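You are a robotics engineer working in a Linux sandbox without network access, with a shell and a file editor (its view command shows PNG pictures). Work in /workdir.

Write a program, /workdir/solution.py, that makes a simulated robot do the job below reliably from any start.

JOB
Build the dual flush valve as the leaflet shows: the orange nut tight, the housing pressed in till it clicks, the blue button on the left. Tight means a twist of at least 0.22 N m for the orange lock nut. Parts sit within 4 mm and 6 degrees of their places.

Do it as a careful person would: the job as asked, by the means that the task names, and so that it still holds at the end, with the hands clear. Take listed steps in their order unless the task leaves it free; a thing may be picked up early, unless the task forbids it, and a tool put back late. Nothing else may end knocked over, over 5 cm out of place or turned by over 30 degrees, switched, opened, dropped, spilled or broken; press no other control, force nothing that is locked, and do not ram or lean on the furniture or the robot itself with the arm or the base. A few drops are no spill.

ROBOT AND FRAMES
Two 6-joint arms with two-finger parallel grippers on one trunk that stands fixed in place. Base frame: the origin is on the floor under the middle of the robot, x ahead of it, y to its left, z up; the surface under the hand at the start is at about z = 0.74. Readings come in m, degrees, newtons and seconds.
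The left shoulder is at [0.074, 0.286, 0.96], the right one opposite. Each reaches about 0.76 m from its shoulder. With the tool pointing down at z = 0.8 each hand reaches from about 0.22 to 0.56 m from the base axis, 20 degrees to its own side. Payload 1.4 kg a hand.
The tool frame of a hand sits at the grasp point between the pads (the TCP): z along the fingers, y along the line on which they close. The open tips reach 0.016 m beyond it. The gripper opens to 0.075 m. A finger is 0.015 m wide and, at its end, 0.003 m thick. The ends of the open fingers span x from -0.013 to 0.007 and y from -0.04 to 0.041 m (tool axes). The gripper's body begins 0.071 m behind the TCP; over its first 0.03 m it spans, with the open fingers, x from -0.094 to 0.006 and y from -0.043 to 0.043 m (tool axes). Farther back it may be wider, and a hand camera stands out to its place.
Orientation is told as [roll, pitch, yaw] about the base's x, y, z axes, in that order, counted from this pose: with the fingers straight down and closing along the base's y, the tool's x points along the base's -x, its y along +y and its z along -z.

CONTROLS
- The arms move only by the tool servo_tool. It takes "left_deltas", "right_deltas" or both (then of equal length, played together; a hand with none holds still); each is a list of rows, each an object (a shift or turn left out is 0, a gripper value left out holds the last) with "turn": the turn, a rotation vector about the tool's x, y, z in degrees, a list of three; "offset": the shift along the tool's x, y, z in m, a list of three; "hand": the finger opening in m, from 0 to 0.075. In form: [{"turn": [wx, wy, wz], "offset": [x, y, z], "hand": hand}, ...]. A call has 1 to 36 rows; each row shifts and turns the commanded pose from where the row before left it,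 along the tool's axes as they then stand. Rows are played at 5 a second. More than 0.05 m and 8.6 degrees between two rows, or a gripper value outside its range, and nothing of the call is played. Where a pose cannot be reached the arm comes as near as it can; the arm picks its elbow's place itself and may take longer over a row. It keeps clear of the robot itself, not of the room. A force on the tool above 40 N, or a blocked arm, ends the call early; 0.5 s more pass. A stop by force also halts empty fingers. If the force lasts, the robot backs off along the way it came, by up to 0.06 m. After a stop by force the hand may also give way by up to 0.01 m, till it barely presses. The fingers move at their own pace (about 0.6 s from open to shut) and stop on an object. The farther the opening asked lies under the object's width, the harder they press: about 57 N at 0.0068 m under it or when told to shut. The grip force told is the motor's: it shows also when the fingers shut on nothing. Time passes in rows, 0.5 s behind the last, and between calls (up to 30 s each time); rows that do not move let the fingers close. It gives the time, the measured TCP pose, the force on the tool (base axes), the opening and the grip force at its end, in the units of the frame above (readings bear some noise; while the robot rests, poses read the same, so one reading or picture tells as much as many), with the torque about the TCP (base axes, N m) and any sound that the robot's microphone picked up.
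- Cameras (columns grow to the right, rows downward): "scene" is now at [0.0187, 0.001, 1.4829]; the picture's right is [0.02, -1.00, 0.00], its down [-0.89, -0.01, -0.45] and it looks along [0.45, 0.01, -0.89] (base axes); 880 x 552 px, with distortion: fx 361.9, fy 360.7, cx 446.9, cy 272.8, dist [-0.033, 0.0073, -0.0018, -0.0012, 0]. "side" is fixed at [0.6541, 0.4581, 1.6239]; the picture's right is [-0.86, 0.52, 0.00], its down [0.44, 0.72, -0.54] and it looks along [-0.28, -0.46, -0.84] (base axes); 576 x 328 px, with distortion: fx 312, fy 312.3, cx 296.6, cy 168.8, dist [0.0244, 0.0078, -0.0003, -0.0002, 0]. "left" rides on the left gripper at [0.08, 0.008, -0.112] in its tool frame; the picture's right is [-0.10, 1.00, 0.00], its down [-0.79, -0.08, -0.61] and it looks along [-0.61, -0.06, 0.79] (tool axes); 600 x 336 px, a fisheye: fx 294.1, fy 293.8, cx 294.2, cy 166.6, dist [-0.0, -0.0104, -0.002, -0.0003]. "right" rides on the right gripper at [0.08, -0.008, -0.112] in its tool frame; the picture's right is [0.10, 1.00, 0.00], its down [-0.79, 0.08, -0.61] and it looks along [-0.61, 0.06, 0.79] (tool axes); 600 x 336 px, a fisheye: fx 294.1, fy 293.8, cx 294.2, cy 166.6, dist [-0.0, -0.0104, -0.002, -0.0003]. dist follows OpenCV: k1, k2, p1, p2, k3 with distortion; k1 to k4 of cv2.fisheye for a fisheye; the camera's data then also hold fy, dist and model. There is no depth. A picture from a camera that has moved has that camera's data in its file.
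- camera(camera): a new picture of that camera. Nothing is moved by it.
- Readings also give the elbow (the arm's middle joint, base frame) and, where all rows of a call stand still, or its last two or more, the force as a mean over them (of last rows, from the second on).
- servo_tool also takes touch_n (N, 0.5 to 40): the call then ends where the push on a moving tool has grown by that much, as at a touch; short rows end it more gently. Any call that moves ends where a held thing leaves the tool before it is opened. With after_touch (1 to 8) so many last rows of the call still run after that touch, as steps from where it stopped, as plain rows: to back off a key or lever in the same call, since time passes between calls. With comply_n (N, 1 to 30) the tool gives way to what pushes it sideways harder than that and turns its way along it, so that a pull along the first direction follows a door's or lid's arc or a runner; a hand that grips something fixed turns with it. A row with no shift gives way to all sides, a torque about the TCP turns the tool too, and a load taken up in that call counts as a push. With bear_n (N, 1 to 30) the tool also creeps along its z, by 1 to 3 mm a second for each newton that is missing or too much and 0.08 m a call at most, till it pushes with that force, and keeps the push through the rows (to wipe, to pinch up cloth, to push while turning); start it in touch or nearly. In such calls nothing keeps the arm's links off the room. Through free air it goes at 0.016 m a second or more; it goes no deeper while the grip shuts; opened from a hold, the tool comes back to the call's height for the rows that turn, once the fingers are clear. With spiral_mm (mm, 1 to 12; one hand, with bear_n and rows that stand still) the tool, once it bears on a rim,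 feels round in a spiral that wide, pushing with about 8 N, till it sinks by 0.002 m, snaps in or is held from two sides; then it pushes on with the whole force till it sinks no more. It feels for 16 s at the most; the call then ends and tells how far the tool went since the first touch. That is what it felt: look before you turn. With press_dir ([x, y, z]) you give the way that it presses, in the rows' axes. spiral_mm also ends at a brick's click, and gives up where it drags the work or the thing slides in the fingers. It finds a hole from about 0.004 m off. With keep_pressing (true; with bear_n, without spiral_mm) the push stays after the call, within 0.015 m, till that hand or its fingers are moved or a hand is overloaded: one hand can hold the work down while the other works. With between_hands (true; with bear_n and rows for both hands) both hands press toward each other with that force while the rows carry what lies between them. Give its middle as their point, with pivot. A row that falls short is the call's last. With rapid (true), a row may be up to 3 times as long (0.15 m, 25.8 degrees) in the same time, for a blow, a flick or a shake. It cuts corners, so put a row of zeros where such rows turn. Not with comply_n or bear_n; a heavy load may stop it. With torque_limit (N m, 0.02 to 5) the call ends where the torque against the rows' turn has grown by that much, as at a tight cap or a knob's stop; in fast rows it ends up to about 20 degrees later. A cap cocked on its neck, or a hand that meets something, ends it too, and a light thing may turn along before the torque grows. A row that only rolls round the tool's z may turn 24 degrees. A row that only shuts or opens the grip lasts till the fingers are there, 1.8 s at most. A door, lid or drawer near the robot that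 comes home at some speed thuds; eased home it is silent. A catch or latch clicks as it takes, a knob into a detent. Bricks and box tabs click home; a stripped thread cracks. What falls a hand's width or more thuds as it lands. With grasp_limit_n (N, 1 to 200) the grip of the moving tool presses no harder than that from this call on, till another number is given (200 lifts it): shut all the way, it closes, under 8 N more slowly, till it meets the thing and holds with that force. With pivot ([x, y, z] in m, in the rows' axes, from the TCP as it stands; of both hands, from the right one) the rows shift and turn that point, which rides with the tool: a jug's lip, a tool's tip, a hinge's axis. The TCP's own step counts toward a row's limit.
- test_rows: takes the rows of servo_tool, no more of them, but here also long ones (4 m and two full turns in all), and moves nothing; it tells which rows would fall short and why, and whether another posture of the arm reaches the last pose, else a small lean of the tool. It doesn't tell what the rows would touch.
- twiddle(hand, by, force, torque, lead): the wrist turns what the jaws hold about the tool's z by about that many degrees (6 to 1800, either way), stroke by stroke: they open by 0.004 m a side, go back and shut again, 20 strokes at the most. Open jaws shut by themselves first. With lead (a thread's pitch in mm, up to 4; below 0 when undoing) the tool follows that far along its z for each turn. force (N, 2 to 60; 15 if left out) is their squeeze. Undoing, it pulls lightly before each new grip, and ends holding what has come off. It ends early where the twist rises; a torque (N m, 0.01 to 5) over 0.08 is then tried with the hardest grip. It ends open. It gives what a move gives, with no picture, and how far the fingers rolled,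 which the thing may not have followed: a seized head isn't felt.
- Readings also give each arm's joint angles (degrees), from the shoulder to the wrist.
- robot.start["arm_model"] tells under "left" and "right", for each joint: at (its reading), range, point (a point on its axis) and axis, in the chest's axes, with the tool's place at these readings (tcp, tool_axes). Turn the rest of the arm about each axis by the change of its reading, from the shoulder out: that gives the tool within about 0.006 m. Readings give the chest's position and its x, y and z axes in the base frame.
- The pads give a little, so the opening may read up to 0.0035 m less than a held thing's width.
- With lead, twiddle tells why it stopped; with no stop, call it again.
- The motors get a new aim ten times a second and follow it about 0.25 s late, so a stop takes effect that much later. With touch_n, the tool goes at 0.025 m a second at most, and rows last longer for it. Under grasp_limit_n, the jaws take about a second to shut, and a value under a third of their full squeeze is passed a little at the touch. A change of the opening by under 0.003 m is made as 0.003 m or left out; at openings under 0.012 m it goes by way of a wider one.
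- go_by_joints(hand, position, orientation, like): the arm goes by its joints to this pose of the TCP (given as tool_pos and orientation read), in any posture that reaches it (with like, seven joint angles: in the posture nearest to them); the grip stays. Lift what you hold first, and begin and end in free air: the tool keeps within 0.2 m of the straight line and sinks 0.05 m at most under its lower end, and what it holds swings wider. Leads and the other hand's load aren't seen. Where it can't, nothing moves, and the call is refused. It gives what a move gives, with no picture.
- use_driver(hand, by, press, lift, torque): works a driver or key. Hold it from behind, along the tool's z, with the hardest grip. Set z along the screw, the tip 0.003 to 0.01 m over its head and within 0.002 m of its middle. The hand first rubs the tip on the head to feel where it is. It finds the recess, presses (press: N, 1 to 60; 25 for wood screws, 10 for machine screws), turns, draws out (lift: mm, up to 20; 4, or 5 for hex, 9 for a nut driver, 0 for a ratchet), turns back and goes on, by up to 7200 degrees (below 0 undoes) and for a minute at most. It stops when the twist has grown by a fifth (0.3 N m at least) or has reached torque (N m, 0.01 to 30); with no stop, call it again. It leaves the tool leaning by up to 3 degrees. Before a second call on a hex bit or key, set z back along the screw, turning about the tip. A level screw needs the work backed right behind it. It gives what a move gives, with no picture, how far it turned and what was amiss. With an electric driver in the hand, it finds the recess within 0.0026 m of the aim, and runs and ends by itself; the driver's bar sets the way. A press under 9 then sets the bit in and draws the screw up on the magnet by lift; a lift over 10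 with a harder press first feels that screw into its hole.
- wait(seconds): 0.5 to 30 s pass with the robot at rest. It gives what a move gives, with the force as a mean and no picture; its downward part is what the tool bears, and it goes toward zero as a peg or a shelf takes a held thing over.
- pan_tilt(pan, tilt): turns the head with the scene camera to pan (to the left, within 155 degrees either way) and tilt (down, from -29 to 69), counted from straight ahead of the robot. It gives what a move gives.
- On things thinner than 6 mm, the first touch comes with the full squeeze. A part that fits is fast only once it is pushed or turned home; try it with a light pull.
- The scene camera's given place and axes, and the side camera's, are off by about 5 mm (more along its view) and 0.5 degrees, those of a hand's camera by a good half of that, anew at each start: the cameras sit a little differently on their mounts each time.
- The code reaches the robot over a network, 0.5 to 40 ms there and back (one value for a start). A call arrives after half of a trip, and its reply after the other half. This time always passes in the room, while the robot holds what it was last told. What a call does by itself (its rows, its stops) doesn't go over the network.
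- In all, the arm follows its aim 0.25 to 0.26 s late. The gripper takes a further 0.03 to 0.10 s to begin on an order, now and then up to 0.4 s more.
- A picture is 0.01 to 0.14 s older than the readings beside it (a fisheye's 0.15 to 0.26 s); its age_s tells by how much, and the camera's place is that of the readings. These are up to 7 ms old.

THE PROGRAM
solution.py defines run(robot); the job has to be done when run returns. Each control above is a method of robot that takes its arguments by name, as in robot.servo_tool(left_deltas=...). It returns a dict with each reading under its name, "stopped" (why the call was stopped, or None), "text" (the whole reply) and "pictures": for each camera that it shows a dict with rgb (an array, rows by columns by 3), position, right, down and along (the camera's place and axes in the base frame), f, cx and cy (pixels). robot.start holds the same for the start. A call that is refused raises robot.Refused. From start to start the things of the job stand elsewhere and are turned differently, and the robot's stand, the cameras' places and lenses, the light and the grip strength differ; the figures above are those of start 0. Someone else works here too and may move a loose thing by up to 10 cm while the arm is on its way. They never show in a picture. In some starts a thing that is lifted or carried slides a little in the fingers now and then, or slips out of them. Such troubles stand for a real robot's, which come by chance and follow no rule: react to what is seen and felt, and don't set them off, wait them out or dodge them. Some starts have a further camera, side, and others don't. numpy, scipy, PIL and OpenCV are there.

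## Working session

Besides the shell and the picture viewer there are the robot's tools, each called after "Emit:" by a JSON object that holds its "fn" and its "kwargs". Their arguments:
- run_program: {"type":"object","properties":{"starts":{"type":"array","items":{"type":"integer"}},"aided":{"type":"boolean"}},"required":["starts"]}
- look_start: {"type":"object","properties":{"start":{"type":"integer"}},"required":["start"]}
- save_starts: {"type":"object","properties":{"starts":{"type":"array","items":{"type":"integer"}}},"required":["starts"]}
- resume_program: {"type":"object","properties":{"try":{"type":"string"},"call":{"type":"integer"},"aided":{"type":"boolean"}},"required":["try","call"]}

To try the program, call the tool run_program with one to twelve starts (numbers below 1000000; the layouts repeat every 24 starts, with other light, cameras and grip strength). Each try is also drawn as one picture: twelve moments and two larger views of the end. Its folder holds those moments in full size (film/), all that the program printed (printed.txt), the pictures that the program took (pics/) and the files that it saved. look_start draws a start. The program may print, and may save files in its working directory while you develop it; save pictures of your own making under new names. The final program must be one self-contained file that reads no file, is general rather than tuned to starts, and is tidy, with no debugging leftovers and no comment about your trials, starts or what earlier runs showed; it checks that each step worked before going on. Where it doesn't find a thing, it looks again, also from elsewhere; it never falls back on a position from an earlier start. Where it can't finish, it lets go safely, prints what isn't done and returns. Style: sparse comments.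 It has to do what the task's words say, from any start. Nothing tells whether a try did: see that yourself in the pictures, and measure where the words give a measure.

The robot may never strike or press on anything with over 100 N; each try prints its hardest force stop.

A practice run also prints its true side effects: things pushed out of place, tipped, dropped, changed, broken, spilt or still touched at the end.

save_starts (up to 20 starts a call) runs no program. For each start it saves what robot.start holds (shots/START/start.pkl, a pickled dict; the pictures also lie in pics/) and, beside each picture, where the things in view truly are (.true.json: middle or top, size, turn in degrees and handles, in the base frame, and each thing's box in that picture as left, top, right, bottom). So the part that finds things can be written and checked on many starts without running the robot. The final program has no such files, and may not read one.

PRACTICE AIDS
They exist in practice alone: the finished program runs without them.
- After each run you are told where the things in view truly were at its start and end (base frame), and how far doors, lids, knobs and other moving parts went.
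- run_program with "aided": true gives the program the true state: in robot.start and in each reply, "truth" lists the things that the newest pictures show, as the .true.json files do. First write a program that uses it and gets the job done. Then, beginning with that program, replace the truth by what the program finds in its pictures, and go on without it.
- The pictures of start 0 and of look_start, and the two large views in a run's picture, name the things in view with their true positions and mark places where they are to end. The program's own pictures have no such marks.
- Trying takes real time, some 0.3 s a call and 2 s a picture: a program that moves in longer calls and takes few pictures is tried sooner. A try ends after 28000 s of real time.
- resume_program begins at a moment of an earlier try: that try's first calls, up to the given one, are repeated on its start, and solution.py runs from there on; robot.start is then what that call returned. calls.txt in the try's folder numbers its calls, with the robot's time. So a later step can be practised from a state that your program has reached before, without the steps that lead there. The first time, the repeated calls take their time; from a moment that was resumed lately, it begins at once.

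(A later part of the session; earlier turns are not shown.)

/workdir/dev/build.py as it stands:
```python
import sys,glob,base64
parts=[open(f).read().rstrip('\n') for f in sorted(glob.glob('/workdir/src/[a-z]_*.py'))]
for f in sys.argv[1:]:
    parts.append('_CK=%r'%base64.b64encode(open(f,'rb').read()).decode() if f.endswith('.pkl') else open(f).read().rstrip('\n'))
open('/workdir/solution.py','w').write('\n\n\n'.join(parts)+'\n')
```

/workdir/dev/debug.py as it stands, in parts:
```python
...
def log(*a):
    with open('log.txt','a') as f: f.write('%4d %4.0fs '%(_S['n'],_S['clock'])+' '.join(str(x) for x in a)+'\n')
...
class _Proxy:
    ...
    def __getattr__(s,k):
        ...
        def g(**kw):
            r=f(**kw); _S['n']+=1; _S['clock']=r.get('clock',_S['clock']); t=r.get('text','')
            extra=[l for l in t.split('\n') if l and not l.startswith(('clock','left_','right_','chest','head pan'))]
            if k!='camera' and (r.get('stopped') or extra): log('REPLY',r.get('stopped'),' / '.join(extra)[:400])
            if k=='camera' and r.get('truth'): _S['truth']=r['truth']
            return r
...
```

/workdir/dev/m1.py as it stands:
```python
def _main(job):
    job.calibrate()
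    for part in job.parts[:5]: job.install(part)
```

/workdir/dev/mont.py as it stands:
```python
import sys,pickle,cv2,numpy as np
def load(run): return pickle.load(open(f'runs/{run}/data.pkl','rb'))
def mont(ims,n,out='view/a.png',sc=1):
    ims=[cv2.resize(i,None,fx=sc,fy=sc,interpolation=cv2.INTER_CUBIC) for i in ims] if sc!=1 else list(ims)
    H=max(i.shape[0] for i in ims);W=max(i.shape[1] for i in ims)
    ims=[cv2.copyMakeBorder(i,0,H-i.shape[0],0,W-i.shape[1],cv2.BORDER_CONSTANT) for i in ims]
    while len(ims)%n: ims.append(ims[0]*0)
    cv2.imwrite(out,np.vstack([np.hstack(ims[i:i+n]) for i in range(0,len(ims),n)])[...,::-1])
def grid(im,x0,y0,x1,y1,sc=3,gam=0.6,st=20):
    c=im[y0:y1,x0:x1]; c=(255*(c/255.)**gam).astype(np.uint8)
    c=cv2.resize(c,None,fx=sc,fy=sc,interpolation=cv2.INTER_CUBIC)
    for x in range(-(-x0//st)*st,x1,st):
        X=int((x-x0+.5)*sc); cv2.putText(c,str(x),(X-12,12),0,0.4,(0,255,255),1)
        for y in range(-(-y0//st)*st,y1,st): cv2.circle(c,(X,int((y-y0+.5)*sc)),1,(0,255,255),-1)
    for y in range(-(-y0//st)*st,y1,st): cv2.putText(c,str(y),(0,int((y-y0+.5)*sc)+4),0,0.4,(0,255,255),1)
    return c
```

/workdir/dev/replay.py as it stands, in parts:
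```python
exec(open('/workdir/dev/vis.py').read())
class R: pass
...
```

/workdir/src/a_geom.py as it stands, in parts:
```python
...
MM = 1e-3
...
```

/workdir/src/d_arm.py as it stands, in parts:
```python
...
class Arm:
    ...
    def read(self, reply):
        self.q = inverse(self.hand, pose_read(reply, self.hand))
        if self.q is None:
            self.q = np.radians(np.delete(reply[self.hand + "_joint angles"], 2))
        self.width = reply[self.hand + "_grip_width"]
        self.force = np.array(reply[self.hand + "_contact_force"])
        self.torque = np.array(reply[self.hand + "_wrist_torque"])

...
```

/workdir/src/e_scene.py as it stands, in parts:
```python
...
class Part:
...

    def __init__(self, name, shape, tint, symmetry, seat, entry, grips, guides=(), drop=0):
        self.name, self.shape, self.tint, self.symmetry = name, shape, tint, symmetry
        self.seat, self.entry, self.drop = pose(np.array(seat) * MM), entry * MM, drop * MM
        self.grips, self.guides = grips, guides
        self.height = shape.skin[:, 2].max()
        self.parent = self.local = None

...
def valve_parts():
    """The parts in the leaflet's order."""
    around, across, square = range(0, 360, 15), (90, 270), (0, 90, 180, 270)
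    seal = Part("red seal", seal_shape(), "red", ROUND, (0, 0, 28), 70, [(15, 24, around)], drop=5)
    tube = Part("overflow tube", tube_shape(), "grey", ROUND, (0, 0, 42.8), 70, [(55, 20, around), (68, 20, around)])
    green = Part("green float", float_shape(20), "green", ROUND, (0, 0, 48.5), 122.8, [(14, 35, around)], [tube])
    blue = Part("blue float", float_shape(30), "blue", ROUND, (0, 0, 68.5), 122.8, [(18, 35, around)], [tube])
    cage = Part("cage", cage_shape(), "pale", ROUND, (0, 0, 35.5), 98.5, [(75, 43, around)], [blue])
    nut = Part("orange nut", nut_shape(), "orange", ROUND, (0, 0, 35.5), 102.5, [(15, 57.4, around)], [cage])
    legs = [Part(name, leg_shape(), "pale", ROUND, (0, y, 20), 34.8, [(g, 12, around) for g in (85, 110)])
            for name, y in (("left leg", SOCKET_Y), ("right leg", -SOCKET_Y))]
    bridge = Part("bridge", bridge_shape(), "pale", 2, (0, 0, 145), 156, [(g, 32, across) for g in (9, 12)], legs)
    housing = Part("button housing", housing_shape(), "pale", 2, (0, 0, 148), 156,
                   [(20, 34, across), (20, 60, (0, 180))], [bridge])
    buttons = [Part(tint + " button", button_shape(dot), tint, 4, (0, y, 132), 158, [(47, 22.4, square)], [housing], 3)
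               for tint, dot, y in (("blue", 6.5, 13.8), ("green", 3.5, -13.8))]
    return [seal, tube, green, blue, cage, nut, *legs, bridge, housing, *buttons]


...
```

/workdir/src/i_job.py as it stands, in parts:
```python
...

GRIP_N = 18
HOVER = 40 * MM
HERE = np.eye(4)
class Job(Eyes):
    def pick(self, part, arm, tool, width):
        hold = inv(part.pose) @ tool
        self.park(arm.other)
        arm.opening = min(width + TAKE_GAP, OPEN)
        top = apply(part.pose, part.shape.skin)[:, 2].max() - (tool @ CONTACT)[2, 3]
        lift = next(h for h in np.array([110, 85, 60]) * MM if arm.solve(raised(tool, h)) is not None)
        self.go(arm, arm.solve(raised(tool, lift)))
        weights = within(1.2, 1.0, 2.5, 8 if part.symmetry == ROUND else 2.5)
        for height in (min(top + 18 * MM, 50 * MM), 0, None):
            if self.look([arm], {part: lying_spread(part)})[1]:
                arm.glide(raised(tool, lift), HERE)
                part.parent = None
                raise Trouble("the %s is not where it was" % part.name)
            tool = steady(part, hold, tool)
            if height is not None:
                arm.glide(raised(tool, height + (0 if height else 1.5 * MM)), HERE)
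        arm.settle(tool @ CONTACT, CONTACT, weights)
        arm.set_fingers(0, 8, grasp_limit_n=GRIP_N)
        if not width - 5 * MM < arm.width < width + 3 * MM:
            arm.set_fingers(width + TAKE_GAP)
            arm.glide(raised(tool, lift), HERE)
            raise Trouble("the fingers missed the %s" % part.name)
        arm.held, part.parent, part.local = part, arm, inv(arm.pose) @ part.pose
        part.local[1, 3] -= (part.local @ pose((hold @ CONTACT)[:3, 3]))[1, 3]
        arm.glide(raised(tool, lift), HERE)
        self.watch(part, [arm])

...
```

```bash
cd /workdir/runs/010_start9 && cut -c1-170 log.txt | grep -v "^  File\|^    " ; ls *.jpg; cat > /workdir/dev/ov.py <<'E'
import sys,glob; sys.path+=['/workdir/dev']
from mont import *
run=glob.glob('/workdir/runs/'+sys.argv[1]+'*')[0]; ims=[]
for n in sys.argv[2:]:
    im=cv2.imread(f'{run}/o{int(n):04d}.jpg')[...,::-1]
    for k in range(im.shape[1]//720):
        c=im[:,720*k:720*k+720].copy(); cv2.putText(c,n,(5,20),0,.7,(255,255,0),2); ims.append(c)
mont(ims,2 if len(ims)<=4 else 3 if len(ims)in(5,6,9) else 4,'/workdir/view/a.png',1 if len(ims)<=4 else .8 if len(ims)in(5,6,9) else .65)
E
```

```text
   1    6s REPLY None left joints allow a turn about the tool's z of: [110.0, -150.0]
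   2   11s REPLY None right joints allow a turn about the tool's z of: [150.0, -110.0]
   3   13s REPLY None left joints allow a turn about the tool's z of: [110.0, -150.0]
   3   13s   fingers left 40.0 -> 40.0 0.1
   5   15s REPLY None left joints allow a turn about the tool's z of: [110.0, -150.0]
   5   15s   fingers left 75.0 -> 75.0 0.0
   6   15s mount left True [ 1.44 -0.64  0.23  0.05 -0.07  0.11]
   7   17s REPLY None right joints allow a turn about the tool's z of: [150.0, -110.0]
   7   17s   fingers right 40.0 -> 40.0 0.1
   9   20s REPLY None right joints allow a turn about the tool's z of: [150.0, -110.0]
   9   20s   fingers right 75.0 -> 75.0 0.1
  10   20s mount right True [-1.73  0.62  4.75 -0.43  0.04 -0.05]
  10   20s CHECKPOINT
  10   20s INSTALL red seal
  11   26s REPLY None left joints allow a turn about the tool's z of: [110.0, -130.0]
  12   26s   fit l B 142/0.79 O 541/0.63 z 0.5 zp 0.0
  12   26s   fit l B 342/0.11 O 586/0.11 z 2.9 zp 0.0
  12   26s   fit l B 142/0.79 O 541/0.63 z 0.1 zp 0.0
  13   32s REPLY None left joints allow a turn about the tool's z of: [190.0, -60.0]
  14   32s   fit l B 538/0.66 O 411/0.68 z 1.3 zp 0.0
  15   35s REPLY None left joints allow a turn about the tool's z of: [170.0, -70.0]
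  16   35s   fit l B 373/0.62 O 621/0.72 z 1.0 zp 0.0
  17   39s REPLY None left joints allow a turn about the tool's z of: [140.0, -100.0]
  18   39s   fit l B 429/0.61 O 599/0.65 z 0.9 zp 0.0
  19   45s REPLY None left joints allow a turn about the tool's z of: [120.0, -110.0]
  20   45s   fit l B 523/0.66 O 602/0.69 z 1.8 zp 0.0
  21   50s REPLY None left joints allow a turn about the tool's z of: [60.0, -180.0]
  22   50s   fit l B 452/0.56 O 594/0.62 z 1.2 zp 0.0
  23   56s REPLY None left joints allow a turn about the tool's z of: [110.0, -150.0]
  24   61s REPLY None right joints allow a turn about the tool's z of: [140.0, -110.0]
  25   61s   fit r B 350/0.64 O 630/0.68 z 1.0 zp 0.0
  25   61s   fit r B 350/0.64 O 630/0.68 z 0.2 zp 0.0
  26   65s REPLY None right joints allow a turn about the tool's z of: [120.0, -140.0]
  27   65s   fit r B 517/0.64 O 312/0.65 z 1.6 zp 0.0
  28   68s REPLY None right joints allow a turn about the tool's z of: [100.0, -150.0]
  29   68s   fit r B 414/0.59 O 623/0.71 z 0.6 zp 0.0
  30   72s REPLY None right joints allow a turn about the tool's z of: [120.0, -120.0]
  31   72s   fit r B 439/0.58 O 590/0.72 z 0.6 zp 0.0
  32   77s REPLY None right joints allow a turn about the tool's z of: [180.0, -80.0]
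  33   77s   fit r B 408/0.74 O 602/0.65 z 1.3 zp 0.0
  34   81s REPLY None right joints allow a turn about the tool's z of: [200.0, -40.0]
  35   81s   fit r B 395/0.59 O 595/0.64 z 1.5 zp 0.0
  36   86s REPLY None right joints allow a turn about the tool's z of: [140.0, -110.0]
  36   86s   search blue button 1 0.53 [121. -60.   0.] 2s
  36   86s   search green button 1 0.53 [ 119. -130.    0.] 1s
  36   86s   search blue float 1 0.62 [-116.  138.   -1.] 1s
  36   86s   search green float 1 0.65 [-143.  199.   -1.] 1s
  36   86s   search orange nut 1 0.58 [ 69. 307.   0.] 0s
  36   86s   search red seal 1 0.69 [-94. -22.  -0.] 0s
  36   86s   search cage 1 0.62 [-31. 326.   0.] 1s
  36   86s   search overflow tube 1 0.63 [-149. -110.    0.] 2s
  36   86s   search button housing 1 0.46 [ -15. -314.   -1.] 8s
  36   86s   search bridge 1 0.68 [   8. -195.   -0.] 12s
  36   86s     red seal [-94.1 -22.1   0.    0.    0.    0. ]
  36   86s     overflow tube [-149.1 -110.3    0.     0.     0.    -0. ]
  36   86s     green float [-143.3  198.8    0.     0.     0.     0. ]
  36   86s     blue float [-116.   137.7    0.     0.     0.     0. ]
  36   86s     cage [-30.7 326.4   0.    0.    0.    0. ]
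  36   86s     orange nut [ 68.7 307.    0.    0.    0.    0. ]
  36   86s     left leg [  65.2 -240.3    0.     0.     0.     0. ]
  36   86s     right leg [  65.4 -300.5    0.     0.     0.     0. ]
  36   86s     bridge [   8.1 -195.2    0.     0.     0.   170.9]
  36   86s     button housing [ -14.5 -313.6    0.     0.     0.    76.6]
  36   86s     blue button [120.8 -59.7   0.    0.    0.    7.3]
  36   86s     green button [ 118.9 -130.4    0.     0.     0.    52. ]
  36   86s PICK red seal left [[ 0.31 -0.09  0.77] az -60 t 20] 0.0240
  37  122s REPLY None left joints allow a turn about the tool's z of: [110.0, -120.0]
  38  122s   fit l B 276/0.76 O 601/0.67 red seal 144/0.70 z 2.5 zp 0.1
  38  122s        red seal [-94.4 -22.3  -0.   -0.    0.    0. ] true mid [-94. -22.   7.] tilt 0 yaw -19.0 err [-0.4 -0.3  0.4]
  39  126s REPLY None left joints allow a turn about the tool's z of: [110.0, -120.0]
  39  126s   glide left miss [ 0.3 -1.9  3.  -0.   0.1  0.1]  F [ 0.7 -1.1  3. ]
  40  126s   fit l B 93/0.71 O 516/0.60 red seal 139/0.60 z 1.8 zp 0.3
  40  126s        red seal [-94.5 -22.1   0.1  -0.    0.   -0. ] true mid [-94. -22.   7.] tilt 0 yaw -19.0 err [-0.5 -0.1  0.5]
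  41  128s REPLY None left joints allow a turn about the tool's z of: [110.0, -120.0]
  41  128s   glide left miss [ 0.6 -0.6  2.6  0.  -0.1  0.2]  F [-0.7 -0.4  2.1]
  42  128s   fit l B 53/0.75 O 438/0.60 red seal 139/0.51 z 1.2 zp 0.1
  42  128s        red seal [-94.6 -21.8   0.2   0.    0.   -0. ] true mid [-94. -22.   7.] tilt 0 yaw -19.0 err [-0.6  0.2  0.6]
  43  129s REPLY None left joints allow a turn about the tool's z of: [110.0, -120.0]
  43  129s   settle 1 0.8 [-0.3 -0.9  0.5 -0.   0.1  0. ]
  44  134s REPLY None left joints allow a turn about the tool's z of: [110.0, -120.0]
  44  134s   fingers left 0.0 -> 14.4 16.5
  45  136s REPLY None left joints allow a turn about the tool's z of: [110.0, -120.0]
  45  136s   fingers left 38.0 -> 38.4 0.0
  46  140s REPLY None left joints allow a turn about the tool's z of: [110.0, -120.0]
  46  140s   glide left miss [ 1.1  2.8 -6.4  0.6  0.5  0.2]  F [ 0.5 -0.5 -3.3]
  46  140s TROUBLE the fingers missed the red seal
  46  140s Traceback (most recent call last):
<run_path>.Trouble: the fingers missed the red seal

  46  140s END real 121s
o0038.jpg
o0040.jpg
o0042.jpg
```

```bash
cd /workdir && python dev/ov.py 010 38 40 42; ls runs/010_start9/film
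```

```text
00_0s.png
01_13s.png
02_20s.png
03_32s.png
04_39s.png
05_50s.png
06_56s.png
07_68s.png
08_77s.png
09_122s.png
10_129s.png
11_140s.png
```

View /workdir/view/a.png

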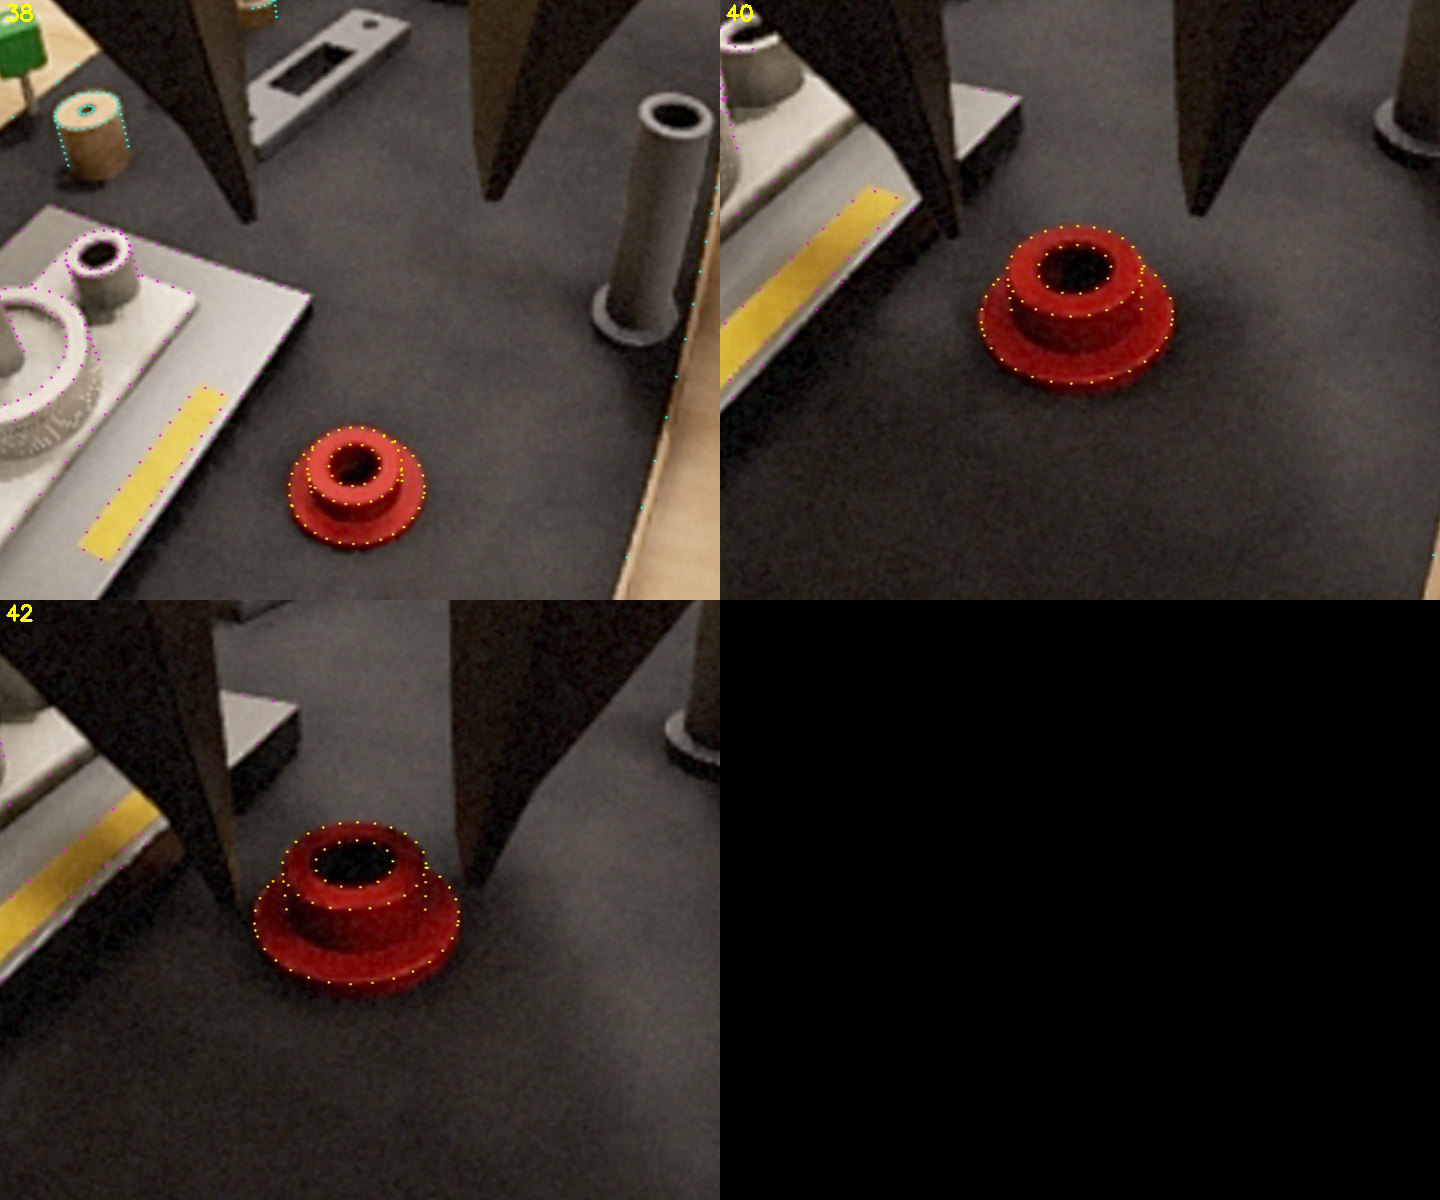

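```bash
cd /workdir && python - <<'E'
s=open('dev/debug.py').read()
s=s.replace("'chest','head pan'))]","'chest','head pan','left joints allow','right joints allow'))]")
open('dev/debug.py','w').write(s)
s=open('src/e_scene.py').read()
s=s.replace("guides=(), drop=0):","guides=(), drop=0, squeeze=18):").replace("self.grips, self.guides = grips, guides","self.grips, self.guides, self.squeeze = grips, guides, squeeze").replace("[(15, 24, around)], drop=5)","[(15, 24, around)], (), 5, 5)")
open('src/e_scene.py','w').write(s)
s=open('src/i_job.py').read()
s=s.replace("grasp_limit_n=GRIP_N","grasp_limit_n=part.squeeze").replace("GRIP_N = 18\n","").replace("if not width - 5 * MM < arm.width","if not 0.6 * width < arm.width")
open('src/i_job.py','w').write(s)
E
cat > dev/lg.sh <<'E'
#!/bin/bash
# lg.sh run [from] [to]
awk -v a=${2:-0} -v b=${3:-99999} '($1+0>=a && $1+0<=b) || $1+0==0' /workdir/runs/$1*/log.txt | grep -v "^  File\|^    \|CHECKP\|^$" | sed 's/  */ /g; s/\[ /[/g; s/\. /  /g; s/-0 /0 /g; s/  */ /g' | cut -c1-${W:-150}
E
chmod +x dev/lg.sh; python dev/build.py dev/debug.py dev/m1.py
```

```text
(no output)
```

Emit:
{"fn": "run_program", "kwargs": {"starts": [9], "aided": true}}

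```text
start 9: the program ran to its end; ended at 525 s after 360 calls; force stops 0; side effects: valve low is still touched; picture: runs/011_start9/film.png
truly, at the start (base frame, m): red valve seal middle [0.316, -0.092, 0.756], turned -19.0 degrees; overflow tube middle [0.261, -0.18, 0.789], turned -58.0 degrees; green valve float middle [0.267, 0.128, 0.759], turned -102.0 degrees; blue valve float middle [0.294, 0.067, 0.764], turned -100.0 degrees; float cage middle [0.381, 0.256, 0.79], turned -118.0 degrees; bridge leg middle [0.475, -0.31, 0.817], turned -90.0 degrees; bridge leg middle [0.475, -0.37, 0.817], turned -90.0 degrees; valve bridge middle [0.418, -0.265, 0.754], turned 81.0 degrees; blue push button middle [0.528, -0.131, 0.773], turned 94.0 degrees; green push button middle [0.528, -0.201, 0.773], turned 147.0 degrees; orange lock nut middle [0.479, 0.236, 0.758], turned 139.0 degrees; button housing middle [0.395, -0.383, 0.761], turned -13.0 degrees; flush valve outlet middle [0.41, -0.07, 0.784], turned -90.0 degrees; black work board middle [0.39, -0.07, 0.757], turned -90.0 degrees; valve leaflet middle [0.666, 0.021, 0.873], turned -87.0 degrees
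truly, at the end (base frame, m): red valve seal middle [0.41, -0.069, 0.806], turned -12.0 degrees; overflow tube middle [0.41, -0.071, 0.853], turned -57.0 degrees; green valve float middle [0.269, 0.081, 0.864], turned -117.0 degrees; blue valve float middle [0.294, 0.067, 0.764], turned -100.0 degrees; float cage middle [0.381, 0.256, 0.79], turned -118.0 degrees; bridge leg middle [0.475, -0.31, 0.817], turned -90.0 degrees; bridge leg middle [0.475, -0.37, 0.817], turned -90.0 degrees; valve bridge middle [0.418, -0.265, 0.754], turned 81.0 degrees; blue push button middle [0.528, -0.131, 0.773], turned 94.0 degrees; green push button middle [0.528, -0.201, 0.773], turned 147.0 degrees; orange lock nut middle [0.479, 0.236, 0.758], turned 139.0 degrees; button housing middle [0.395, -0.383, 0.761], turned -13.0 degrees; black work board middle [0.39, -0.07, 0.757], turned -90.0 degrees; flush valve outlet middle [0.41, -0.07, 0.784], turned -90.0 degrees; valve leaflet middle [0.666, 0.021, 0.873], turned -87.0 degrees
i:i + 36]}, **options)
  File "solution.py", line 1578, in g
    r=f(**kw); _S['n']+=1; _S['clock']=r.get('clock',_S['clock']); t=r.get('text','')
           ~~~~~~~~~~~~^^
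Refused: row 19 steps farther than a row can; nothing moved
```

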